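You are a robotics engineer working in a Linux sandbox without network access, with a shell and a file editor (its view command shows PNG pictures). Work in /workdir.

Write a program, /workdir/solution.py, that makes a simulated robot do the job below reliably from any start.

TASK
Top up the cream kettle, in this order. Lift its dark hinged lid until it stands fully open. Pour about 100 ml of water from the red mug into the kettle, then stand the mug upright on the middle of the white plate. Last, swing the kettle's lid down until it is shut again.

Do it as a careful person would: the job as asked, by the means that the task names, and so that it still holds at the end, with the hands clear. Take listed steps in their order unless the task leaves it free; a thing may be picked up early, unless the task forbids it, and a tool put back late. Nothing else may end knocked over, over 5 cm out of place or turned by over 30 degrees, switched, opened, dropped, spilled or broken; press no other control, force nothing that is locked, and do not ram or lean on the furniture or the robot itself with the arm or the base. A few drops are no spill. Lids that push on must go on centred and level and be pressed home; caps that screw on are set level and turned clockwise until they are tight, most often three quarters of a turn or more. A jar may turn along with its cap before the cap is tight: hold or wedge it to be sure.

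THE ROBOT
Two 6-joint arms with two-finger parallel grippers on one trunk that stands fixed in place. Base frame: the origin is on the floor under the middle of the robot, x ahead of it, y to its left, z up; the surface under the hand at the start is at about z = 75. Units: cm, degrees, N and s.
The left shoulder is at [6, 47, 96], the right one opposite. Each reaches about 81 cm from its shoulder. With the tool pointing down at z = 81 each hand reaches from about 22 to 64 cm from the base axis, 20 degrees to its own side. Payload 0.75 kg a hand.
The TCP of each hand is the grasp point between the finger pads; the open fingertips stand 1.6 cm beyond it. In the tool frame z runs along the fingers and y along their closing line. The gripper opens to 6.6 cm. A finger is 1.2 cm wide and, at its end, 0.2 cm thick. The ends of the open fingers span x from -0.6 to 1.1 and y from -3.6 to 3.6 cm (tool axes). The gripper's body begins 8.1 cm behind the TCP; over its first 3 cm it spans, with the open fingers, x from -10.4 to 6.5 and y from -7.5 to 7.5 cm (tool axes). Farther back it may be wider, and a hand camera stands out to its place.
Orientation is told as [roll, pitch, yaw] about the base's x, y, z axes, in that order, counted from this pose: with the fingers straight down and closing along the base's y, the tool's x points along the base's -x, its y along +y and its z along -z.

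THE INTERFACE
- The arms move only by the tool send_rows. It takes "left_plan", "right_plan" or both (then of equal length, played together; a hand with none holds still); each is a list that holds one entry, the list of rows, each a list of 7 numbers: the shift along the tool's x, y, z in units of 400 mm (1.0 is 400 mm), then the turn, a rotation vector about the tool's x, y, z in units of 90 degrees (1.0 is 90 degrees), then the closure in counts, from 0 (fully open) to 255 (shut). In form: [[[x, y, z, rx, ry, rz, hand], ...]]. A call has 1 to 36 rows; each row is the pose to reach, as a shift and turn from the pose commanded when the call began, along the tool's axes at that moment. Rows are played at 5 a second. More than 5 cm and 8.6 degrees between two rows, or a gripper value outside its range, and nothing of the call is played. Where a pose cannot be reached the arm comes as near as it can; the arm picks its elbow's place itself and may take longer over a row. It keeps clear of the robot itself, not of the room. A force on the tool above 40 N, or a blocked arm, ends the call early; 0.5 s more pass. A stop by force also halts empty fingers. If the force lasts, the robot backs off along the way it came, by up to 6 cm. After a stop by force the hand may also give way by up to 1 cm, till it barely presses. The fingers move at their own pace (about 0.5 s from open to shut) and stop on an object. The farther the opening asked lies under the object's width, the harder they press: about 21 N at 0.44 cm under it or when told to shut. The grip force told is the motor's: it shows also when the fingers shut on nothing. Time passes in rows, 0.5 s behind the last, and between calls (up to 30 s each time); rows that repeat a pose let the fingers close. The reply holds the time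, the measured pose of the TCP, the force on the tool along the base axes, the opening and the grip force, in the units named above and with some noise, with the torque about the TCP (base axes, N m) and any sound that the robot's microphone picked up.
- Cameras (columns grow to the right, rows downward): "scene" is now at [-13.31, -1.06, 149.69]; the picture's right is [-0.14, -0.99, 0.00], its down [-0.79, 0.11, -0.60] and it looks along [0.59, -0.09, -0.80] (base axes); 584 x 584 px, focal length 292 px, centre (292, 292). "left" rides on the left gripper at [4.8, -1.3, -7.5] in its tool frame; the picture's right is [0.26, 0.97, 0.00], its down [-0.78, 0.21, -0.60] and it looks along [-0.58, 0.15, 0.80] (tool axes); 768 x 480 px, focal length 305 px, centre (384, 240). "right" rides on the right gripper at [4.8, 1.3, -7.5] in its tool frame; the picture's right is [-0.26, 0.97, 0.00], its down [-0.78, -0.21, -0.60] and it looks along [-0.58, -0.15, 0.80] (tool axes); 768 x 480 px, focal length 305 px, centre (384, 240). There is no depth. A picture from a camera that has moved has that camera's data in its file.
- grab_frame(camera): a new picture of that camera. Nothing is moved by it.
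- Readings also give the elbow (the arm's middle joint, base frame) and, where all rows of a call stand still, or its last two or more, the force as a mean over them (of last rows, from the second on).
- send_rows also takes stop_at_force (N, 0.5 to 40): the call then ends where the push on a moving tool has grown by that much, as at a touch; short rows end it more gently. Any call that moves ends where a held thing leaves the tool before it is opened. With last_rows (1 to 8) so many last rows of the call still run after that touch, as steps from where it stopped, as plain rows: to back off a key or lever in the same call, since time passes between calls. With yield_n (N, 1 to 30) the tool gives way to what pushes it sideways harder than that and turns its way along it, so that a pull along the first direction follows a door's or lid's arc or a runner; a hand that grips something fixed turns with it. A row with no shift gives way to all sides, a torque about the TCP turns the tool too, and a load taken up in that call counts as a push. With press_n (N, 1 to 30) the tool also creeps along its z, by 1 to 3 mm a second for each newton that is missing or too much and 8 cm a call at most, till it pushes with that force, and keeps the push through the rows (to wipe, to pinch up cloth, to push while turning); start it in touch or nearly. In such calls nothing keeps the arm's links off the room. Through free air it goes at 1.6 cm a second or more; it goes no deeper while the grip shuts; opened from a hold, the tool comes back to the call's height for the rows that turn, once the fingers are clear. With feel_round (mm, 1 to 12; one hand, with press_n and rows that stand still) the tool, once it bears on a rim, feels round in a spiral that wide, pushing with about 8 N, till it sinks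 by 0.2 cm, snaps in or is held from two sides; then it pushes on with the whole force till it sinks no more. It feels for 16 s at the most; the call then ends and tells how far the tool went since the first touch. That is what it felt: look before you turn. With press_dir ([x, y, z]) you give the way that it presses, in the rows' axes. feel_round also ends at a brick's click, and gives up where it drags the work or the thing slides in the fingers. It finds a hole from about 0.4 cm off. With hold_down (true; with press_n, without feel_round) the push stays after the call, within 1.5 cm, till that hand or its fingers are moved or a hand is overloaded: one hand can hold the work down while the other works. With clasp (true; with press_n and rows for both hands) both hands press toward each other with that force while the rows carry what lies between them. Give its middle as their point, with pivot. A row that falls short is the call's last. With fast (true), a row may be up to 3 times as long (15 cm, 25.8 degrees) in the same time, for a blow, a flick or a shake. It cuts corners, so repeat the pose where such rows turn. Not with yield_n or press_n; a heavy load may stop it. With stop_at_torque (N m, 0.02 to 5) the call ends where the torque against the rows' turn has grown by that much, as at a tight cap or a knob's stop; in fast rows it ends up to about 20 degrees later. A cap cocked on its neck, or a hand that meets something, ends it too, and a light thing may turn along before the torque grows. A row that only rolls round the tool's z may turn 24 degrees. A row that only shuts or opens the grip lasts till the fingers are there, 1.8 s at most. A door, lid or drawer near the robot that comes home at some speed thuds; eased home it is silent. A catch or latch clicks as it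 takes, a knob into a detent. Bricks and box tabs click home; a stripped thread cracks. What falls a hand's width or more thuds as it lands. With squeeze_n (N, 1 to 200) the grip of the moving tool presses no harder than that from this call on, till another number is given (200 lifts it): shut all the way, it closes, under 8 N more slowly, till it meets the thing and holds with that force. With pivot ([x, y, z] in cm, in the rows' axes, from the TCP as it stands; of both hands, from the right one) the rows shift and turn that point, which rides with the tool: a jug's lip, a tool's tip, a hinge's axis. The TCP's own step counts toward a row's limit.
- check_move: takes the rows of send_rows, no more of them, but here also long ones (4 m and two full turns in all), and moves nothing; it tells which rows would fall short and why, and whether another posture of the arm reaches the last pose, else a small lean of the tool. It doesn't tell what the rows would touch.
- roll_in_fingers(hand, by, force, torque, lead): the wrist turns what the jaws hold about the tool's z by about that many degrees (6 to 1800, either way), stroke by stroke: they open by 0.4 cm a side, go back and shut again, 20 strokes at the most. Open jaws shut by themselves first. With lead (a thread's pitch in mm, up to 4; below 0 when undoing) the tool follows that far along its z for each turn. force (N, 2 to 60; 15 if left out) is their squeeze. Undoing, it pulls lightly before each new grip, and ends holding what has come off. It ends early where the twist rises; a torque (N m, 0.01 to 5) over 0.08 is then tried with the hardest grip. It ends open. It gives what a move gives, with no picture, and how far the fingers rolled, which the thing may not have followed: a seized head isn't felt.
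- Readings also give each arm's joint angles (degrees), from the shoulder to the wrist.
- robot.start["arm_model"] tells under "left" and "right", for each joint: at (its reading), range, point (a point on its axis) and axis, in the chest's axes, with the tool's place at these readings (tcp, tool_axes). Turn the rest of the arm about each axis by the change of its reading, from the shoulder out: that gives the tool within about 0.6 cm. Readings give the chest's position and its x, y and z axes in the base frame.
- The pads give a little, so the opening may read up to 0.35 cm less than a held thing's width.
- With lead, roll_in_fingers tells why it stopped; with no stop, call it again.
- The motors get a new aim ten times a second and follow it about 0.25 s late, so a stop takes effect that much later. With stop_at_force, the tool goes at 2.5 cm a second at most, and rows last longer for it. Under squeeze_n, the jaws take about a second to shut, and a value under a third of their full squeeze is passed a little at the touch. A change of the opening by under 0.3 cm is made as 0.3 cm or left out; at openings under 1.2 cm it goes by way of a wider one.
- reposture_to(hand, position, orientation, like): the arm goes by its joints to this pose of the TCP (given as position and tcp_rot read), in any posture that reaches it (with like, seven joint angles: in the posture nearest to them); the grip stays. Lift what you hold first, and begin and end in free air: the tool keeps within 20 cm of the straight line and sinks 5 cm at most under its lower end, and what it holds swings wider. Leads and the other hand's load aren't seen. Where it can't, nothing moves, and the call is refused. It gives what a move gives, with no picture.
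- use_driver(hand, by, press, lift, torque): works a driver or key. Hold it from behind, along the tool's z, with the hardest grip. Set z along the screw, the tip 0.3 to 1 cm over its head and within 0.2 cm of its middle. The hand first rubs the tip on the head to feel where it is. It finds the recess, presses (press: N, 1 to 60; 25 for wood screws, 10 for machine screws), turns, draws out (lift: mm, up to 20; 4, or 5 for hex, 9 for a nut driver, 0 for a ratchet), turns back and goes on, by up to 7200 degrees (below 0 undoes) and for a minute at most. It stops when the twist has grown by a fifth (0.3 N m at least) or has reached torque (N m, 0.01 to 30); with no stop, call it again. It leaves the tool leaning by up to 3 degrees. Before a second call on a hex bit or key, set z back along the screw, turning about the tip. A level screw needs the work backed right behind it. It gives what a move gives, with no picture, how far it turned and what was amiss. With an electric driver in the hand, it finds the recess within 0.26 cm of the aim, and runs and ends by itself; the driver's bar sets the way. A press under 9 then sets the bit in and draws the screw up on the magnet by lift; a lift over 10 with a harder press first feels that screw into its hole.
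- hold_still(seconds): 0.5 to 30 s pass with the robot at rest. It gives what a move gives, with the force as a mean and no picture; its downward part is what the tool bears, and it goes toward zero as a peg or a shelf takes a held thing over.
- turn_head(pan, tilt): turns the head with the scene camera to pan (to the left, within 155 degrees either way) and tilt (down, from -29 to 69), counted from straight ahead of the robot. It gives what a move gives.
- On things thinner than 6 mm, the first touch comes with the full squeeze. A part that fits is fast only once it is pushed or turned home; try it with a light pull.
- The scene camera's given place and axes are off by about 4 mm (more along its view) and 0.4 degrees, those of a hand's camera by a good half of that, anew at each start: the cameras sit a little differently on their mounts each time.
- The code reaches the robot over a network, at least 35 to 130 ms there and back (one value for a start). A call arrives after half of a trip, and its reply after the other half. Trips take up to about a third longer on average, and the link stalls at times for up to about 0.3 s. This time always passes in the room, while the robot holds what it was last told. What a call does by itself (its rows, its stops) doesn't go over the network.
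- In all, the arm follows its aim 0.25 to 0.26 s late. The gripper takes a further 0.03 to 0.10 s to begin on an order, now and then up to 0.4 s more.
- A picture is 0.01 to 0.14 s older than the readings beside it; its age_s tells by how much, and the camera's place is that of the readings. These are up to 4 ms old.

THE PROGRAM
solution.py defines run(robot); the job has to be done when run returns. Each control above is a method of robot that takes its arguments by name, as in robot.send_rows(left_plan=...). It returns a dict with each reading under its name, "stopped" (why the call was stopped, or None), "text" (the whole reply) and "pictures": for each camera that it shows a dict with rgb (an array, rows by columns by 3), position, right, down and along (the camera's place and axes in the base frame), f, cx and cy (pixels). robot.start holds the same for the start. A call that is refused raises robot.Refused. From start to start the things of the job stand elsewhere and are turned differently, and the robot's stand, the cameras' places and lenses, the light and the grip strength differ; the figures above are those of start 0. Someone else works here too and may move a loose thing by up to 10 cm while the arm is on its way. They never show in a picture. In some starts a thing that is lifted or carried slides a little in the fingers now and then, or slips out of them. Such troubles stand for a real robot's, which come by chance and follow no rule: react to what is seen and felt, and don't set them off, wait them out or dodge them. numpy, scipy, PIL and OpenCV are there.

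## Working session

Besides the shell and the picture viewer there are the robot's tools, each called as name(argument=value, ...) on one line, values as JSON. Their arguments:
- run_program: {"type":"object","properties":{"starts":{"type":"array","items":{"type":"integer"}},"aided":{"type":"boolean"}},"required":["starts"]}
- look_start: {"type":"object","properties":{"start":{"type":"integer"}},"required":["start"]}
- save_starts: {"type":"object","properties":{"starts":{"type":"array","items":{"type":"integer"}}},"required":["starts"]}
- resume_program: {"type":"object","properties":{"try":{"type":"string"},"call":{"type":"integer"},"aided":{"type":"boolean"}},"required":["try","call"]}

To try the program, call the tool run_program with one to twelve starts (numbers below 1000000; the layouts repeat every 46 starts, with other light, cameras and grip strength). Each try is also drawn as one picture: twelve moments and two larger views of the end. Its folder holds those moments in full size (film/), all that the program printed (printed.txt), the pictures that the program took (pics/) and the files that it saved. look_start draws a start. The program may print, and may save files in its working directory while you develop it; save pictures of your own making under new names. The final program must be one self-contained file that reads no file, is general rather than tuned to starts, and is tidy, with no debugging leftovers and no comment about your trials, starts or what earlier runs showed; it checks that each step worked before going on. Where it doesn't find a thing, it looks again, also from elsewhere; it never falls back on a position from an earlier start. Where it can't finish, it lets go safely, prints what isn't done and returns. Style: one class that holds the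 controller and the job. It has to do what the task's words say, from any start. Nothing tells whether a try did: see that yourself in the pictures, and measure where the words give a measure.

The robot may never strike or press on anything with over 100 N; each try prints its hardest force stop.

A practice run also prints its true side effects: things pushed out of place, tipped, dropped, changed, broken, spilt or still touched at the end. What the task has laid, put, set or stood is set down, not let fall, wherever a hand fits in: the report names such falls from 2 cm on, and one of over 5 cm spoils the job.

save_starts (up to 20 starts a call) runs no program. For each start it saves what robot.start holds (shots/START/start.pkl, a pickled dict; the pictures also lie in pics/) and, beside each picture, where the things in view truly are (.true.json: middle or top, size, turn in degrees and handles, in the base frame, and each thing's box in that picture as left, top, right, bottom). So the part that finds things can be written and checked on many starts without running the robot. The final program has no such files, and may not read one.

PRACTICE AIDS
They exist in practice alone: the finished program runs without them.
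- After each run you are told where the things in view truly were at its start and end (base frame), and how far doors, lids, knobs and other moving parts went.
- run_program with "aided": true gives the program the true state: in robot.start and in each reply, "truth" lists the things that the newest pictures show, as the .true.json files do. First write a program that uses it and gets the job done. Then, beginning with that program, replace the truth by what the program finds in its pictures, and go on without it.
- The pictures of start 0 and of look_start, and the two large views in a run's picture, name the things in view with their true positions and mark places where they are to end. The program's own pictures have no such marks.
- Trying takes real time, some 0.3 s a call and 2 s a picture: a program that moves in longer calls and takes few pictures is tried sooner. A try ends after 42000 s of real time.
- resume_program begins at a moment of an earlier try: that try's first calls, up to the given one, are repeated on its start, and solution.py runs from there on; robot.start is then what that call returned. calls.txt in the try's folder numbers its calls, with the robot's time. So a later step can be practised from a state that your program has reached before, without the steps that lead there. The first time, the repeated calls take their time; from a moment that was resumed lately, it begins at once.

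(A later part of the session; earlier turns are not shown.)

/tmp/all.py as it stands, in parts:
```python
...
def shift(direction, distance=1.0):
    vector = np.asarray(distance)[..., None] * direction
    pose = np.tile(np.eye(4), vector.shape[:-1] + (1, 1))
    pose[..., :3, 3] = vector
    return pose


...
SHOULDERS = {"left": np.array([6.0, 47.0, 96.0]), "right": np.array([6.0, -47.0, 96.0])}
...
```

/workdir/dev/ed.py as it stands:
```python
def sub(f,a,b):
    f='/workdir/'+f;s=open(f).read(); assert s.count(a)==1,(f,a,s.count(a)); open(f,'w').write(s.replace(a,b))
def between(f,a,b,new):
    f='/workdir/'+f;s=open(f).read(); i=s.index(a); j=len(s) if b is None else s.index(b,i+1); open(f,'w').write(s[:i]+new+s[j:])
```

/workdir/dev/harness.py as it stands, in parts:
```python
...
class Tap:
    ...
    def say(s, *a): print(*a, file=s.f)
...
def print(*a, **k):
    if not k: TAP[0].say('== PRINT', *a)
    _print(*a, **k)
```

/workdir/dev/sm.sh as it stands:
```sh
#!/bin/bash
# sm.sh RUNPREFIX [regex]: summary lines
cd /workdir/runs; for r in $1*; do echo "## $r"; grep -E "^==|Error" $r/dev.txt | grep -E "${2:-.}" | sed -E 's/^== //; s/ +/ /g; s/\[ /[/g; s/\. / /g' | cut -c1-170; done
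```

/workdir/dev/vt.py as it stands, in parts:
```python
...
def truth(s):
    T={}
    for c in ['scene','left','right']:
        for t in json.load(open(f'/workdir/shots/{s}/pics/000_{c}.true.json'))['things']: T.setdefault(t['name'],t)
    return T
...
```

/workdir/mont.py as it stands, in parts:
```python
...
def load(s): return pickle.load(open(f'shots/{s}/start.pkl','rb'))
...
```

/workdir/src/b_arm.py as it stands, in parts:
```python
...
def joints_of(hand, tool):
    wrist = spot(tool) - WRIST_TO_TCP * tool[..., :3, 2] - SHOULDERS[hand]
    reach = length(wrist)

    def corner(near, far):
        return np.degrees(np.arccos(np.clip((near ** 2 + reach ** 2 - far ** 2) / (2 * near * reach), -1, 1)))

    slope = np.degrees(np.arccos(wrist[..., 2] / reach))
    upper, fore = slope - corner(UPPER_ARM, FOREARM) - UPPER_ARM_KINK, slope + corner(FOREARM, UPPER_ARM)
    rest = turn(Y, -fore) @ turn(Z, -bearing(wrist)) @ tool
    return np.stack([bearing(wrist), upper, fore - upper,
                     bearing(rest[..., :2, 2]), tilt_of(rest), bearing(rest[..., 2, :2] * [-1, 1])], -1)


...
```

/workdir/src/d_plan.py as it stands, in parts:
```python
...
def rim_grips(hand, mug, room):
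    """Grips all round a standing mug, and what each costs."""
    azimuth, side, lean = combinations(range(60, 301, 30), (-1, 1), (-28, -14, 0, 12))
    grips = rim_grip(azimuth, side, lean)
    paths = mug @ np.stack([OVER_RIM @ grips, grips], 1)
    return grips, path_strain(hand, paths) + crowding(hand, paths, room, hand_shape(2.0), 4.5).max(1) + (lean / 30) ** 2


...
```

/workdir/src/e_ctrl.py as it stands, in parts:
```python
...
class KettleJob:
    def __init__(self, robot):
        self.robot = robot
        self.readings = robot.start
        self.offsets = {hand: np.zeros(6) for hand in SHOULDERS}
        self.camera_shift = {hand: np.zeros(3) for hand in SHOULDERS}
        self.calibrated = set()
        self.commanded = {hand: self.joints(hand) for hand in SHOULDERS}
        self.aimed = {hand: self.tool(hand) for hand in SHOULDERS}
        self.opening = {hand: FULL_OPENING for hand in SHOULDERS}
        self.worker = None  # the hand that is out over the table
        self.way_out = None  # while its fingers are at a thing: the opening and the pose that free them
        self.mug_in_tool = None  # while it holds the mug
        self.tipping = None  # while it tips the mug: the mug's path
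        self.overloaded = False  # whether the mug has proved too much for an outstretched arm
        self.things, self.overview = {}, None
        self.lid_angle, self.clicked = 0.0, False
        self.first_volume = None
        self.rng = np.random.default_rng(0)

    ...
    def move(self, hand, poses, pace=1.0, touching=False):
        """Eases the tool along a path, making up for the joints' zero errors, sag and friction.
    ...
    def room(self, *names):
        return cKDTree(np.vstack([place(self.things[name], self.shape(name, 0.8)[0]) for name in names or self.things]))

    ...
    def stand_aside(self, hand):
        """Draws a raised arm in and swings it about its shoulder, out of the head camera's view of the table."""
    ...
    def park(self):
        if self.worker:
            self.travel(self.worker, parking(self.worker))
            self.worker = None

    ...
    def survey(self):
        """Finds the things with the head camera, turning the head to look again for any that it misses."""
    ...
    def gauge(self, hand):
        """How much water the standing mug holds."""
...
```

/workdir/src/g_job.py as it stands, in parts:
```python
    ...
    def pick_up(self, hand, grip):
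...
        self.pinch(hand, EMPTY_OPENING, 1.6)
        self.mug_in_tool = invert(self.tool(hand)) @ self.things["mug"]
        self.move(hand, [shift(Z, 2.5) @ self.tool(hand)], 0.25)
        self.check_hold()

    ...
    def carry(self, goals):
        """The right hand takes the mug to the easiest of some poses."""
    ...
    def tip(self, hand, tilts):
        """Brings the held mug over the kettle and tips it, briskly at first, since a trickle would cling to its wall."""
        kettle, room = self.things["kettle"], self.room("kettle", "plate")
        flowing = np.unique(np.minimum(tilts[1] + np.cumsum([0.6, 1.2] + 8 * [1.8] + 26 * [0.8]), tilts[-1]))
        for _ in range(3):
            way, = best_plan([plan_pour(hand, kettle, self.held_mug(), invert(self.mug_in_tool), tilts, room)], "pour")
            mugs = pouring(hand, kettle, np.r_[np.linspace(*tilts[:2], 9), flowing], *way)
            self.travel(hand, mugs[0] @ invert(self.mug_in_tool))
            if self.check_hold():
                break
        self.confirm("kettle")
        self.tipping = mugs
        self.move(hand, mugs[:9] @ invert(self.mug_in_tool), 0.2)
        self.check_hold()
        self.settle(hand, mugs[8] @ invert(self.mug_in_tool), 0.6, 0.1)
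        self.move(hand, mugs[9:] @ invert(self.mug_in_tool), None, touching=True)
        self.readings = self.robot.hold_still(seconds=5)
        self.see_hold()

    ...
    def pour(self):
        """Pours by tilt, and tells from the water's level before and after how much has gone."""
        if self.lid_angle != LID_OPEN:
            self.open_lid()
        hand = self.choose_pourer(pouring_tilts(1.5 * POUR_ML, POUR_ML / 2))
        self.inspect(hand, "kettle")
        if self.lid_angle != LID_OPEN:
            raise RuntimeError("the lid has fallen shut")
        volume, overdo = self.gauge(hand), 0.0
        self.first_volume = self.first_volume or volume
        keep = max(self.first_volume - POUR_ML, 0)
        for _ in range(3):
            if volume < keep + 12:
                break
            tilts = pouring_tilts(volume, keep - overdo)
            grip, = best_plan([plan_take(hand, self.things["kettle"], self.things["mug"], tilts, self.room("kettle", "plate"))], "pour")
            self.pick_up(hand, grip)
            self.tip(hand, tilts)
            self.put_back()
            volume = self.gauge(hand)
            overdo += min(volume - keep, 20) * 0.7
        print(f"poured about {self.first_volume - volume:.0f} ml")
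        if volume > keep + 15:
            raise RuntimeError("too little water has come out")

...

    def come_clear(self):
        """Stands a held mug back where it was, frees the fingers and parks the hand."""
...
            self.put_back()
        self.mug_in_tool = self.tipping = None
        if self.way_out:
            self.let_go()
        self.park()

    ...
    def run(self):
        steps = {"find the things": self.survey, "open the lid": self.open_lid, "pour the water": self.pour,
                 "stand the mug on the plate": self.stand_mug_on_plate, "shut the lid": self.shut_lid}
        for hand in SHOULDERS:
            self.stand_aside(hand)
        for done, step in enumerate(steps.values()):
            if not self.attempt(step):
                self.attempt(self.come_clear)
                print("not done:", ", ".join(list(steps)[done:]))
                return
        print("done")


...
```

```bash
cd /workdir/dev; cat > q46.py <<'E'
import pickle,glob,sys,numpy as np
for f in sorted(sum((glob.glob(f'/workdir/runs/{p}*/log.pkl') for p in sys.argv[1:]),[])):
    L=pickle.load(open(f,'rb'));T={};out=[];busy=0
    for n,(t,x) in enumerate(L):
        if n and x['job']['holder']: busy=n
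        for y in x.get('truth') or []:
            k=y['name']
            if k not in('mug','side plate','kettle') or (k=='mug' and y['size'][1]!=7.8): continue
            if k in T and np.linalg.norm(np.subtract(y['centre'],T[k][0]))>1.0 and not(k=='mug' and busy>=T[k][1]): out.append((n,t[-20:],k,np.subtract(y['centre'],T[k][0]).round(1).tolist()))
            T[k]=y['centre'],n
    if out: print(f.split('/')[-2],out)
E
python3 q46.py 031 037 041 043; ./sm.sh 043 hold | awk '/^##/{printf "\n%s ",$2} /^hold/{printf "%s/%s/%s ",$2,$3,$(NF>0?6:6)}' | tr -d '[' | cut -c1-200; cat > _e.py <<'E'
from ed import *
sub('src/b_arm.py','np.arccos(wrist[..., 2] / reach))','np.arccos(wrist[..., 2] / reach))')
E
grep -n "arccos" ../src/*.py | cut -c1-170
```

```text
043_start102 [(52, 'd>swing_by_knob>move', 'kettle', [-1.5, -1.2, 0.0])]

043_start102 -1.6/-26.2/w -1.6/-26.2/0.6 -1.6/-25.8/0.58 -1.6/-25.7/0.58 -1.5/-25.6/w -2.1/0.3/0.48 -2.1/0.3/0.48 
043_start107 -1.8/-21.6/0.53 -1.9/-21.2/w -1.9/-21.1/w -1.8/-21.6/w -1.8/-21.8/0.53 -2.3/0.1/0.43 -2.5/-2/0.43 
043_start113 -1.7/2.3/0.36 -2.0/-1.2/w -1.8/-25.3/0.68 -1.7/-25.5/0.68 -1.8/-24.3/0.68 -1.8/-25.5/0.66 -1.8/-25.2/0.66 -2.0/0.8/0.47 -1.5/0.1/0.47 
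043_start73 -2.0/-13/0.37 -2.0/-12.9/0.37 -2.0/-12.9/0.37 -2.0/-12.8/0.37 -1.9/-12.8/0.37 -2.0/0.5/0.48 -1.9/0.6/0.48 
043_start74 -2.1/-13/0.41 -2.1/-9.4/0.37 -2.1/-9.4/0.37 -2.1/-9.3/w -2.1/-9.5/w -2.3/-26.8/w -2.3/-26.5/0.75 
043_start76 -2.1/-12.6/0.5 -2.1/-12.3/0.5 -2.0/-12.9/0.5 -2.1/-12.7/0.5 -2.0/-9.2/0.42 -2.1/0.6/0.45 -1.9/-2.2/0.42 
043_start78 -2.1/1/0.5 -2.1/0.7/0.5 -2.0/0.6/w -2.1/0.7/0.49 -2.1/0.8/0.49 -1.9/1.8/0.47 -1.9/1.7/0.47 
043_start79 -2.1/0.5/0.47 -2.1/0.7/0.47 -2.1/-13.2/w -2.0/-13.8/w -2.1/-13.6/0.4 -2.1/-13.5/0.4 -2.1/-13.1/0.4 -2.0/0.9/0.36 -2.0/0.8/0.36 
../src/a_geom.py:91:    return np.degrees(np.arccos(np.clip(pose[..., 2, 2], -1, 1)))
../src/b_arm.py:19:        return np.degrees(np.arccos(np.clip((near ** 2 + reach ** 2 - far ** 2) / (2 * near * reach), -1, 1)))
../src/b_arm.py:21:    slope = np.degrees(np.arccos(wrist[..., 2] / reach))
../src/c_vision.py:260:    half = np.degrees(np.arccos(MUG_R / length(eye[:2])))
```

```bash
cd /workdir/dev; cat > _e.py <<'E'
from ed import *
sub('src/e_ctrl.py','''        self.first_volume = None
''','''        self.first_volume, self.has_poured = None, False
''')
sub('src/g_job.py','''        self.first_volume = self.first_volume or volume
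''','''        if not self.has_poured:
            self.first_volume = volume
''')
sub('src/g_job.py','''        self.move(hand, mugs[9:]''','''        self.has_poured = True
        self.move(hand, mugs[9:]''')
sub('src/g_job.py','''    def come_clear(self):''','''    def get_ready(self):
        for hand in SHOULDERS:
            self.stand_aside(hand)
        self.survey()

    def come_clear(self):''')
sub('src/g_job.py','''"find the things": self.survey''','''"find the things": self.get_ready''')
sub('src/g_job.py','''        for hand in SHOULDERS:
            self.stand_aside(hand)
        for done''','''        for done''')
E
python3 _e.py; grep -nE "gauge|pick_up>pinch" ../runs/043_start74/dev.txt | grep -v visit | cut -c1-60 | head; grep -E "^[0-9]+ " ../runs/043_start74/dev.txt | sed -n '52,60p' | cut -c1-60; cat > r14.py <<'E'

def body(j, tap):
    """Moves the mug for real, then carries on with the stale belief and overview."""
    j.park();j.survey()
    for d,mode in (((-7,-5,0),'reach'),((1,4,0),'reach'),((4,-6,0),'gauge')):
        things,view=dict(j.things),j.overview
        j.carry([shift(np.array(d,float))@j.things['mug']]);j.park()
        j.things,j.overview=things,view
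        tap.say('== MOVED',d,mode,tap.truth())
        try:
            if mode=='gauge': j.gauge('left')
            else:
                G,c=rim_grips('left',j.things['mug'],j.room('kettle','plate'));j.pick_up('left',G[c.argmin()])
        except RuntimeError as e: print(e)
        j.come_clear();j.survey();tap.say('== AFTER',tap.truth())
E
```

```text
84:65 gauge>gauge>locate PIC 19 left
88:68 gauge>gauge>locate PIC 20 left
92:71 gauge>gauge>locate PIC 21 left
96:74 gauge>gauge>locate PIC 22 left
98:== gauge 144 [4.8  4.86 4.68 4.84]
107:81 pick_up>pinch>grip l t 219.6 [37.8  6.  82. ] e [-0.7
140:107 gauge>gauge>locate PIC 31 left
144:110 gauge>gauge>locate PIC 32 left
148:113 gauge>gauge>locate PIC 33 left
152:116 gauge>gauge>locate PIC 34 left
52 swing_lid>swing_by_fork>move l t 136.9 [ 58.8  33.3 105.7
53 swing_lid>swing_by_fork>move l t 139.4 [ 54.8  34.2 108.4
54 swing_lid>inspect>visit PIC 14 left
55 visit>travel>move l t 141.5 [ 54.6  34.3 116.4] e [-0.5 -
56 visit>travel>move l t 146.8 [ 49.   35.8 102.9] e [-0.2 -
57 swing_lid>inspect>locate PIC 15 left
58 pour>inspect>visit PIC 16 left
59 visit>travel>move l t 155.3 [ 49.1  37.2 103.1] e [-0.2 -
60 pour>inspect>locate PIC 17 left
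```

```bash
cd /workdir; ls; wc -l src/*.py solution.py
```

```text
dev
mont.py
old
pics
runs
shots
solution.py
src
start0
summ.py
v
   222 src/a_geom.py
   127 src/b_arm.py
   299 src/c_vision.py
   228 src/d_plan.py
   270 src/e_ctrl.py
    76 src/f_lid.py
   196 src/g_job.py
  1528 solution.py
  2946 total
```

```bash
cd /workdir; cat src/g_job.py
```

```text
    # ------------------------------------------------------------ the mug

    def held_mug(self):
        return self.tool(self.worker) @ self.mug_in_tool

    def by_fingertips(self):
        """Whether the mug has slid so far that the fingers may fail to keep it from swinging."""
        return spot(invert(self.mug_in_tool))[2] > 0

    def see_hold(self):
        """Takes from a picture how the mug sits in the fingers now; tells whether that could be seen."""
        if self.width(self.worker) < EMPTY_OPENING:
            raise RuntimeError("the mug has slipped out")
        mug_in_tool, share = fit_hold(self.picture(self.worker), self.tool(self.worker), self.mug_in_tool)
        if share > 0.5:
            self.mug_in_tool = mug_in_tool
        return share > 0.5

    def check_hold(self):
        """Makes sure that the mug is held well; tells whether it sits as it did."""
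        before = self.mug_in_tool
        if not self.see_hold() or self.by_fingertips():
            raise RuntimeError("the mug doesn't sit well in the fingers")
        return paces(np.array([before, self.mug_in_tool]), 0.7, 6)[-1] < 1

    def pick_up(self, hand, grip):
        self.reach(hand, "mug", OVER_RIM @ grip, grip, RIM_OPENING)
        self.pinch(hand, EMPTY_OPENING, 1.6)
        self.mug_in_tool = invert(self.tool(hand)) @ self.things["mug"]
        self.move(hand, [shift(Z, 2.5) @ self.tool(hand)], 0.25)
        self.check_hold()

    def bring_over(self, goal):
        """Carries the mug to just above a pose; held by the fingertips, it is left to hang beneath them."""
        hand, grip, tilts = self.worker, invert(self.mug_in_tool), np.array([0, 10, 20]) * self.by_fingertips()
        tools = shift(Z, 4) @ on_edge(goal, bearing(spot(goal) - spot(goal @ grip)), tilts) @ grip
        costs = strain(hand, tools) + crowding(hand, tools, self.room("kettle", "plate"), hand_shape(2.0), 4.5) - tilts / 10
        self.travel(hand, tools[costs.argmin()])

    def set_down(self, goal):
        """Lowers the mug as it hangs, rights it once its foot bears, and lets go."""
        self.see_hold()
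        grip, held = invert(self.mug_in_tool), self.held_mug()
        touching = on_edge(goal, bearing(held[:3, 2]), tilt_of(held)) @ grip
        self.settle(self.worker, shift(Z, 1.2) @ touching, 0.35, 0.3)
        self.move(self.worker, [shift(Z, -0.4) @ touching, shift(Z, -0.8) @ goal @ grip], 0.15)
        self.things["mug"], self.mug_in_tool = goal, None
        self.way_out = RIM_OPENING, invert(grip) @ OVER_RIM @ grip
        self.let_go()

    def carry(self, goals):
        """The right hand takes the mug to the easiest of some poses."""
        self.inspect("right", "mug")
        room = self.room("kettle", "plate")
        grip, goal = best_plan([(*plan_carry("right", self.things["mug"], goal, room), goal) for goal in goals], "carry the mug")
        self.pick_up("right", grip)
        self.bring_over(goal)
        self.confirm("plate")
        self.set_down(goal)

    def shared_spot(self):
        """A bare place for the mug, as near to both shoulders as there is room."""
        view, maps = self.overview, colour_maps(self.overview)
        maps[WOOD, silhouette(view, place(self.things["mug"], mug_shape(1.0)[0]), 5)] = 1
        places = level_grid(np.array([41, 0, TABLE_Z]), 14, 1.0).reshape(-1, 3)
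        costs = (np.max([length(places - shoulder) for shoulder in SHOULDERS.values()], 0)
                 - 100 * bare_share(view, maps, places[:, None] + lathe([(0, 0), (7.5, 0)], 1.0))
                 - 3 * np.minimum(self.room("kettle", "plate").query(places + 6 * Z)[0], 13))
        return places[costs.argmin()] + MUG_HEIGHT * Z

    def choose_pourer(self, tilts):
        """The hand that pours best; where that helps much, the mug is first set down within easy reach of both."""
        kettle, room, spare = self.things["kettle"], self.room("kettle", "plate"), self.shared_spot()
        stands = [self.things["mug"]] + [upright(spare, yaw) for yaw in (0, 120, 240)]
        options = list(itertools.product(range(len(stands)), SHOULDERS))
        detours = [0] + [1.7 + plan_carry("right", stands[0], stand, room)[0] for stand in stands[1:]]
        stretches = np.array([remoteness(hand, np.array([stands[stand], kettle])).max() for stand, hand in options])
        index, cost = cheapest(np.repeat(detours, len(SHOULDERS)) + (8 if self.overloaded else 2) * stretches,
                               lambda i: plan_take(options[i][1], kettle, stands[options[i][0]], tilts, room)[0])
        stand, hand = best_plan([(cost, *options[index])], "pour")
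        if stand:
            self.carry([stands[stand]])
        return hand

    def tip(self, hand, tilts):
        """Brings the held mug over the kettle and tips it, briskly at first, since a trickle would cling to its wall."""
        kettle, room = self.things["kettle"], self.room("kettle", "plate")
        flowing = np.unique(np.minimum(tilts[1] + np.cumsum([0.6, 1.2] + 8 * [1.8] + 26 * [0.8]), tilts[-1]))
        for _ in range(3):
            way, = best_plan([plan_pour(hand, kettle, self.held_mug(), invert(self.mug_in_tool), tilts, room)], "pour")
            mugs = pouring(hand, kettle, np.r_[np.linspace(*tilts[:2], 9), flowing], *way)
            self.travel(hand, mugs[0] @ invert(self.mug_in_tool))
            if self.check_hold():
                break
        self.confirm("kettle")
        self.tipping = mugs
        self.move(hand, mugs[:9] @ invert(self.mug_in_tool), 0.2)
        self.check_hold()
        self.settle(hand, mugs[8] @ invert(self.mug_in_tool), 0.6, 0.1)
        self.has_poured = True
        self.move(hand, mugs[9:] @ invert(self.mug_in_tool), None, touching=True)
        self.readings = self.robot.hold_still(seconds=5)
        self.see_hold()

    def put_back(self):
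        """Stands the held mug where it was taken; a tipped one is first righted, and may be stood in easier reach."""
        hand, grip = self.worker, invert(self.mug_in_tool)
        if self.tipping is not None:
            passed = np.searchsorted(tilt_of(self.tipping), tilt_of(self.held_mug()) - 1)
            self.move(hand, self.tipping[:max(passed, 1)][::-1] @ grip, 0.35)
            stands = np.array([self.things["mug"], upright(self.shared_spot(), yaw_of(self.things["mug"]))])
            costs = (strain(hand, shift(Z, 4) @ stands @ grip) + 2 * remoteness("right", stands) + [0, 0.7]
                     + crowding(hand, stands @ grip, self.room("kettle", "plate"), hand_shape(2.0), 4.5))
            self.things["mug"], self.tipping = stands[costs.argmin()], None
        if length(spot(self.held_mug()) - spot(self.things["mug"])) > 4:
            self.bring_over(self.things["mug"])
        self.set_down(self.things["mug"])

    def pour(self):
        """Pours by tilt, and tells from the water's level before and after how much has gone."""
        if self.lid_angle != LID_OPEN:
            self.open_lid()
        hand = self.choose_pourer(pouring_tilts(1.5 * POUR_ML, POUR_ML / 2))
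        self.inspect(hand, "kettle")
        if self.lid_angle != LID_OPEN:
            raise RuntimeError("the lid has fallen shut")
        volume, overdo = self.gauge(hand), 0.0
        if not self.has_poured:
            self.first_volume = volume
        keep = max(self.first_volume - POUR_ML, 0)
        for _ in range(3):
            if volume < keep + 12:
                break
            tilts = pouring_tilts(volume, keep - overdo)
            grip, = best_plan([plan_take(hand, self.things["kettle"], self.things["mug"], tilts, self.room("kettle", "plate"))], "pour")
            self.pick_up(hand, grip)
            self.tip(hand, tilts)
            self.put_back()
            volume = self.gauge(hand)
            overdo += min(volume - keep, 20) * 0.7
        print(f"poured about {self.first_volume - volume:.0f} ml")
        if volume > keep + 15:
            raise RuntimeError("too little water has come out")

    def stand_mug_on_plate(self):
        for _ in range(3):
            self.inspect("right", "plate")
            middle = spot(self.things["plate"]) * [1, 1, 0] + (TABLE_Z + PLATE_WELL + MUG_HEIGHT) * Z
            self.carry(upright(np.tile(middle, (6, 1)), yaw_of(self.things["mug"]) + np.arange(0, 360, 60)))
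            self.survey()
            if length((spot(self.things["mug"]) - spot(self.things["plate"]))[:2]) < 2.0:
                return
        raise RuntimeError("the mug is off the plate's middle")

    # ------------------------------------------------------------ the job

    def get_ready(self):
        for hand in SHOULDERS:
            self.stand_aside(hand)
        self.survey()

    def come_clear(self):
        """Stands a held mug back where it was, frees the fingers and parks the hand."""
        if self.mug_in_tool is not None and self.width(self.worker) > EMPTY_OPENING:
            self.put_back()
        self.mug_in_tool = self.tipping = None
        if self.way_out:
            self.let_go()
        self.park()

    def attempt(self, step):
        """Tries a step a few times, with clear hands and a fresh look at the table after each trouble."""
        for again in range(6):
            try:
                if again:
                    self.come_clear()
                    self.survey()
                step()
                return True
            except (RuntimeError, self.robot.Refused) as trouble:
                print("trouble:", trouble)
        return False

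    def run(self):
        steps = {"find the things": self.get_ready, "open the lid": self.open_lid, "pour the water": self.pour,
                 "stand the mug on the plate": self.stand_mug_on_plate, "shut the lid": self.shut_lid}
        for done, step in enumerate(steps.values()):
            if not self.attempt(step):
                self.attempt(self.come_clear)
                print("not done:", ", ".join(list(steps)[done:]))
                return
        print("done")


def run(robot):
    KettleJob(robot).run()
```

```bash
cd /workdir; cat src/e_ctrl.py src/f_lid.py
```

```text
# ---------------------------------------------------------------- the controller and the job

class KettleJob:
    def __init__(self, robot):
        self.robot = robot
        self.readings = robot.start
        self.offsets = {hand: np.zeros(6) for hand in SHOULDERS}
        self.camera_shift = {hand: np.zeros(3) for hand in SHOULDERS}
        self.calibrated = set()
        self.commanded = {hand: self.joints(hand) for hand in SHOULDERS}
        self.aimed = {hand: self.tool(hand) for hand in SHOULDERS}
        self.opening = {hand: FULL_OPENING for hand in SHOULDERS}
        self.worker = None  # the hand that is out over the table
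        self.way_out = None  # while its fingers are at a thing: the opening and the pose that free them
        self.mug_in_tool = None  # while it holds the mug
        self.tipping = None  # while it tips the mug: the mug's path
        self.overloaded = False  # whether the mug has proved too much for an outstretched arm
        self.things, self.overview = {}, None
        self.lid_angle, self.clicked = 0.0, False
        self.first_volume, self.has_poured = None, False
        self.rng = np.random.default_rng(0)

    # ------------------------------------------------------------ moving

    def joints(self, hand):
        """The joint angles that go with the tool's pose as the motors read it."""
        roll, pitch, yaw = self.readings[hand + "_tcp_rot"]
        return joints_of(hand, upright(self.readings[hand + "_position"], yaw) @ turn(Y, pitch) @ turn(X, roll) @ DOWN)

    def tool(self, hand):
        return tool_of(hand, self.joints(hand) + self.offsets[hand])

    def width(self, hand):
        return self.readings[hand + "_gripper_width"]

    def send(self, hand, commands, openings=None):
        steps = invert(tool_of(hand, self.commanded[hand])) @ tool_of(hand, np.array(commands))
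        closure = 255 * ramp(np.full(len(steps), self.opening[hand]) if openings is None else openings, FULL_OPENING, 0)
        rows = np.column_stack([spot(steps) / 40, twist_of(steps) / 90, closure])
        self.readings = self.robot.send_rows(**{hand + "_plan": [rows.tolist()]})
        self.commanded[hand] = commands[-1]
        self.clicked |= "click" in str(self.readings.get("heard"))
        stopped, fell_short = self.readings["stopped"], "out of reach" in self.readings["text"]
        if stopped or fell_short:
            self.commanded[hand], self.aimed[hand] = self.joints(hand), self.tool(hand)
            self.overloaded |= "force" in str(stopped) and self.mug_in_tool is not None
            if not stopped:  # the robot's own aim is unknown then, so it is set anew
                self.readings = self.robot.reposture_to(hand=hand, position=self.readings[hand + "_position"],
                                                        orientation=self.readings[hand + "_tcp_rot"],
                                                        like=self.readings[hand + "_joint angles"])
            raise RuntimeError(f"the {hand} arm was stopped: {stopped or 'out of reach'}")

    def grip(self, hand, opening, gently_to=None):
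        """Moves the fingers to an opening by small steps; from gently_to on they go at once."""
        start, end = min(self.width(hand), FULL_OPENING), opening if gently_to is None else gently_to
        openings = np.r_[np.linspace(start, end, int(abs(end - start) / 0.5) + 2)[1:], 3 * [opening]]
        self.opening[hand] = opening
        self.send(hand, [self.commanded[hand]] * len(openings), openings)

    def pinch(self, hand, least, most):
        self.grip(hand, 0, most)
        if not least < self.width(hand) < most or self.readings[hand + "_grip_force"] < 10:
            raise RuntimeError(f"the {hand} fingers didn't get a good hold")

    def sag(self, hand, tool):
        stretch = ramp(length((spot(tool @ shift(Z, -12)) - SHOULDERS[hand])[:2]), 31, 57)
        return JOINT_SAG * stretch * (1.0 if self.mug_in_tool is None else 1.4)

    def move(self, hand, poses, pace=1.0, touching=False):
        """Eases the tool along a path, making up for the joints' zero errors, sag and friction.

        In free air the path starts where the tool is. In touch with something it starts where the tool was last
        aimed, so that the push doesn't build up from move to move. Without a pace, each pose takes one row.
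        """
        poses = np.array([self.aimed[hand] if touching else self.tool(hand), *poses])
        before = joints_of(hand, poses[0]) - self.offsets[hand]
        lag = self.commanded[hand] - before - self.sag(hand, poses[0])
        play = np.clip(lag, -JOINT_PLAY, JOINT_PLAY)
        unexplained = np.clip(lag - play, -1.2, 1.2)
        self.aimed[hand] = poses[-1]
        for rows in eased(poses, pace) if pace else [poses[1:]]:
            commands = []
            for row in rows:
                joints = joints_of(hand, row) - self.offsets[hand]
                play = np.clip(play + np.clip(6 * (joints - before), -1.2, 1.2), -JOINT_PLAY, JOINT_PLAY)
                commands.append(joints + self.sag(hand, row) + play + unexplained)
                before = joints
            self.send(hand, commands)

    def settle(self, hand, pose, tolerance, pace=0.4):
        for _ in range(4):
            self.move(hand, [pose], pace)
            if length(spot(self.tool(hand)) - spot(pose)) < tolerance:
                return

    def shape(self, name, gap):
        return kettle_shape(gap, self.lid_angle) if name == "kettle" else mug_shape(gap) if name == "mug" else plate_shape(gap)

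    def room(self, *names):
        return cKDTree(np.vstack([place(self.things[name], self.shape(name, 0.8)[0]) for name in names or self.things]))

    def travel(self, hand, goal):
        """Takes a hand to a pose by a clear way, after parking the other one."""
        if self.worker != hand:
            self.park()
        self.worker = hand
        body, room, pace = hand_shape(2.0, max(self.opening[hand], self.width(hand))), self.room(), 1.0
        if self.mug_in_tool is not None:
            body, room, pace = np.vstack([body, place(self.mug_in_tool, mug_shape(1.2)[0])]), self.room("kettle", "plate"), 0.55
        routes = (route(hand, self.tool(hand), goal, room, body, self.rng, self.mug_in_tool, patience)
                  for patience in (200, 350, 600, 1000, 2000, 2000))
        legs = next(filter(None, routes), None)
        if legs is None:
            raise RuntimeError(f"the {hand} arm has no clear way")
        for leg in legs:
            self.move(hand, leg[1:], pace)

    def stand_aside(self, hand):
        """Draws a raised arm in and swings it about its shoulder, out of the head camera's view of the table."""
        parked = joints_of(hand, parking(hand))
        for moving in ([0, 1, 1, 1, 1, 0], [1, 0, 0, 0, 0, 1]):
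            for _ in range(8):
                joints = joints_of(hand, self.tool(hand))
                try:
                    self.move(hand, tool_of(hand, np.linspace(joints, np.where(moving, parked, joints), 20)[1:]))
                    break
                except RuntimeError:  # the friction of an outstretched arm can read as a push
                    continue

    def park(self):
        if self.worker:
            self.travel(self.worker, parking(self.worker))
            self.worker = None

    def reach(self, hand, name, above, grip, opening):
        """Brings the fingers to a grip on a thing by way of a pose above it, with a last look from there."""
        self.opening[hand] = opening
        self.travel(hand, self.things[name] @ above)
        if (name == "kettle" and self.lid_angle == LID_OPEN) or not self.locate(hand, name):
            self.confirm(name)
        self.way_out = opening, invert(grip) @ above
        self.settle(hand, self.things[name] @ shift(spot(above) - spot(grip), 0.6) @ grip, 0.3)
        self.settle(hand, self.things[name] @ grip, 0.22)

    def let_go(self):
        (opening, step), hand = self.way_out, self.worker
        self.grip(hand, opening)
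        self.move(hand, [self.tool(hand) @ step], 0.5)
        self.way_out = None

    # ------------------------------------------------------------ looking

    def picture(self, camera):
        """A new picture; a hand camera's place is corrected by its arm's calibration."""
        view = dict(self.robot.grab_frame(camera=camera)["pictures"][camera])
        keys = "right", "down", "along", "position"
        view["pose"] = np.vstack([np.column_stack([view[key] for key in keys]), [0, 0, 0, 1]])
        if camera in SHOULDERS:
            in_tool = shift(self.camera_shift[camera]) @ invert(tool_of(camera, self.joints(camera))) @ view["pose"]
            view["pose"] = self.tool(camera) @ in_tool
        view.update(zip(keys, view["pose"][:3].T))
        if camera in SHOULDERS:
            view["hidden"] = finger_mask(view, self.tool(camera), self.width(camera))
        return view

    def survey(self):
        """Finds the things with the head camera, turning the head to look again for any that it misses."""
        self.park()
        found = {}
        pan, tilt = self.robot.start["head pan, tilt"]
        for aside, lower in ((0, 0), (20, -5), (-20, -5), (0, -10)):
            if aside or lower:
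                self.readings = self.robot.turn_head(pan=pan + aside, tilt=tilt + lower)
            self.overview = self.picture("scene")
            found = {**find_things(self.overview), **found}
            if len(found) == 3:
                self.things = {name: match["pose"] for name, match in found.items()}
                return
        raise RuntimeError("can't see the " + " or the ".join(sorted({"kettle", "mug", "plate"} - set(found))))

    def confirm(self, name):
        """Makes sure with the head camera that no table has come to light where a thing was."""
        points, colours = self.shape(name, 0.3)
        points = place(self.things[name], points[colours != DARK])
        points = points[render(self.overview, points)]
        then, now = (bare_share(view, colour_maps(view), points) for view in (self.overview, self.picture("scene")))
        if now > then + 0.08:
            raise RuntimeError(f"the {name} isn't where it was")

    def sighting(self, hand, name, view):
        """A standing thing's pose in a hand camera's picture, or None if it isn't near where it was.

        A picture of the kettle also tells whether its lid is up.
        """
        guess = self.things[name]
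        scales, leeway = ([1.0], STANDING) if hand in self.calibrated else (np.arange(0.86, 1.17, 0.025), LOOSE)

        def match(image, edges):
            return best_fit(fit_edges(view, image, edges, rough, leeway)
                            for rough in [guess] + search_edges(view, image, edges, guess, 5.0, scales))

        lid_angle = self.lid_angle
        if name == "kettle":
            lowered = min(self.lid_angle, LID_AJAR)
            fits = {lowered: match(brightness(view), lid_edges(spot(invert(guess) @ view["pose"]), lowered)),
                    LID_OPEN: match(brightness(view), MOUTH_RIM)}
            lid_angle = LID_OPEN if mouth_is_open(view, best_fit(fits.values())[0]) else lowered
            pose, share = fits[lid_angle]
        else:
            pose, share = match(warmth(view), MUG_RIM if name == "mug" else PLATE_RIM)
        surprise = ramp(length(spot(pose) - spot(guess)), 1.5, 3.5) if hand in self.calibrated else 0
        if share < 0.55 + 0.15 * surprise:
            return None
        self.lid_angle = lid_angle
        return pose

    def locate(self, hand, name):
        """Takes a thing's place from a new picture of a hand camera; returns the picture if it shows the thing."""
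        view = self.picture(hand)
        pose = self.sighting(hand, name, view)
        if pose is None:
            return None
        self.things[name] = upright(spot(pose), yaw_of(pose) + (handle_turn(view, pose) if name == "mug" else 0))
        return view

    def visit(self, hand, name, count):
        """Takes a hand's camera to one viewpoint of a thing after another."""
        camera = invert(self.tool(hand)) @ self.picture(hand)["pose"]
        self.opening[hand] = FULL_OPENING
        for pose in viewpoints(hand, name, self.things[name], camera, self.room(), count):
            self.travel(hand, pose)
            yield

    def calibrate(self, hand):
        """Looks at a thing in easy reach in several postures to learn the zero errors of an arm's joints."""
        if hand in self.calibrated:
            return
        name = "kettle" if hand == "left" else "mug"
        joints, seen = [], []
        for _ in self.visit(hand, name, 6):
            sighting = self.sighting(hand, name, self.picture(hand))
            if sighting is not None:
                joints.append(self.joints(hand))
                seen.append(invert(self.tool(hand)) @ sighting)
        if len(seen) < 5:
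            raise RuntimeError(f"the {name} isn't where it was")
        offsets, camera_shift, misses = fit_offsets(hand, np.array(joints), np.array(seen), self.things[name])
        if np.sum(misses < 0.35) < 4:
            raise RuntimeError(f"the looks at the {name} don't agree")
        self.offsets[hand], self.camera_shift[hand] = offsets, camera_shift
        self.calibrated.add(hand)

    def inspect(self, hand, name):
        """Locates a thing from close by, and from other sides if the first look doesn't show it."""
        self.calibrate(hand)
        for count in (1, 3):
            if any(self.locate(hand, name) for _ in self.visit(hand, name, count)):
                return
            self.confirm(name)
        raise RuntimeError(f"the {name} isn't as it should be")

    def gauge(self, hand):
        """How much water the standing mug holds."""
        self.calibrate(hand)
        views = (self.locate(hand, "mug") for _ in self.visit(hand, "mug", 4))
        depths = [water_depth(view, self.things["mug"]) for view in views if view]
        if len(depths) < 3:
            raise RuntimeError("can't see into the mug")
        return ML_PER_CM * (MUG_DEPTH - np.median(depths))

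    # ------------------------------------------------------------ the lid

    def prepare(self, purpose, plans):
        """Looks at the kettle with the hand that has the best of some plans for it, then plans anew for what it saw."""
        hand, = best_plan([(plan[0], hand) for hand in SHOULDERS for plan in plans(hand, self.things["kettle"])], purpose)
        self.inspect(hand, "kettle")
        return hand, *best_plan(plans(hand, self.things["kettle"]), purpose)

    def unlatch(self):
        """Spreads the lid off its catch, which may hold more than the kettle weighs, and levers if the fingers stall."""
        hand, grip = self.prepare("free the lid", lambda hand, kettle: [plan_pry(hand, kettle)])
        if self.lid_angle == LID_OPEN:
            return
        self.reach(hand, "kettle", OUT_OF_SPOUT @ grip, grip, PRY_OPENING)
        self.grip(hand, 4.8)
        rim, freed = -MOUTH_R * X, 3.95
        for angle in range(5, 26, 5):
            if self.width(hand) < freed:
                self.move(hand, [self.things["kettle"] @ shift(rim) @ turn(Y, -angle) @ shift(-rim) @ grip], 0.4, touching=True)
        if self.width(hand) < freed:
            raise RuntimeError("the lid's catch didn't give")
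        self.lid_angle = LID_AJAR
        self.let_go()

    def swing_by_knob(self, hand, grip, angle):
        hold = knob_grip(self.lid_angle, *grip)
        self.reach(hand, "kettle", hold @ BACK, hold, KNOB_OPENING)
        self.pinch(hand, 1.85, 2.9)
        self.grip(hand, min(self.width(hand), 2.18) - 0.12)  # lightly, so that the knob can pivot
        arc = np.linspace(self.lid_angle, angle + 3.5 * np.sign(angle - self.lid_angle), 20)
        self.move(hand, self.things["kettle"] @ knob_grip(arc[1:], *grip), 0.5, touching=True)
        self.let_go()

    def swing_by_fork(self, hand, path, _):
        self.reach(hand, "kettle", path[0], path[6], FORK_OPENING)
        self.way_out = FORK_OPENING, BACK
        for stage in path[7:].reshape(-1, 6, 4, 4):
            self.move(hand, self.things["kettle"] @ stage, 0.35, touching=True)
        self.way_out = None

    def swing_lid(self, angle):
        hand, way, swing = self.prepare("swing the lid", lambda hand, kettle: [
            (*plan_knob(hand, kettle), self.swing_by_knob), (*plan_fork(hand, kettle, angle < LID_OPEN), self.swing_by_fork)])
        if self.lid_angle == angle:
            return
        try:
            swing(hand, way, angle)
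        finally:
            self.lid_angle = LID_OPEN  # keep clear of it till it has been seen
        self.inspect(hand, "kettle")
        if self.lid_angle != angle:
            raise RuntimeError("the lid didn't follow the hand")

    def open_lid(self):
        if min(plan_pry(hand, self.things["kettle"])[0] for hand in SHOULDERS) < TOO_COSTLY:
            self.unlatch()
        self.swing_lid(LID_OPEN)
        self.clicked = False

    def shut_lid(self):
        if self.lid_angle == LID_OPEN:
            self.swing_lid(LID_AJAR)
        hand, touch = self.prepare("press the lid home", lambda hand, kettle: [plan_press(hand, kettle)])
        if self.lid_angle == LID_OPEN:
            raise RuntimeError("the lid is still up")
        self.reach(hand, "kettle", shift(Z, 5) @ touch, shift(Z, 1) @ touch, 0)
        for depth in range(1, 6):
            self.move(hand, [shift(Z, -depth) @ self.things["kettle"] @ touch], 0.3, touching=True)
            if self.clicked:
                break
        self.move(hand, [shift(Z, 1) @ self.things["kettle"] @ touch], 0.4, touching=True)
        self.let_go()
        if not self.clicked:
            raise RuntimeError("the lid didn't click home")
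        self.park()
```

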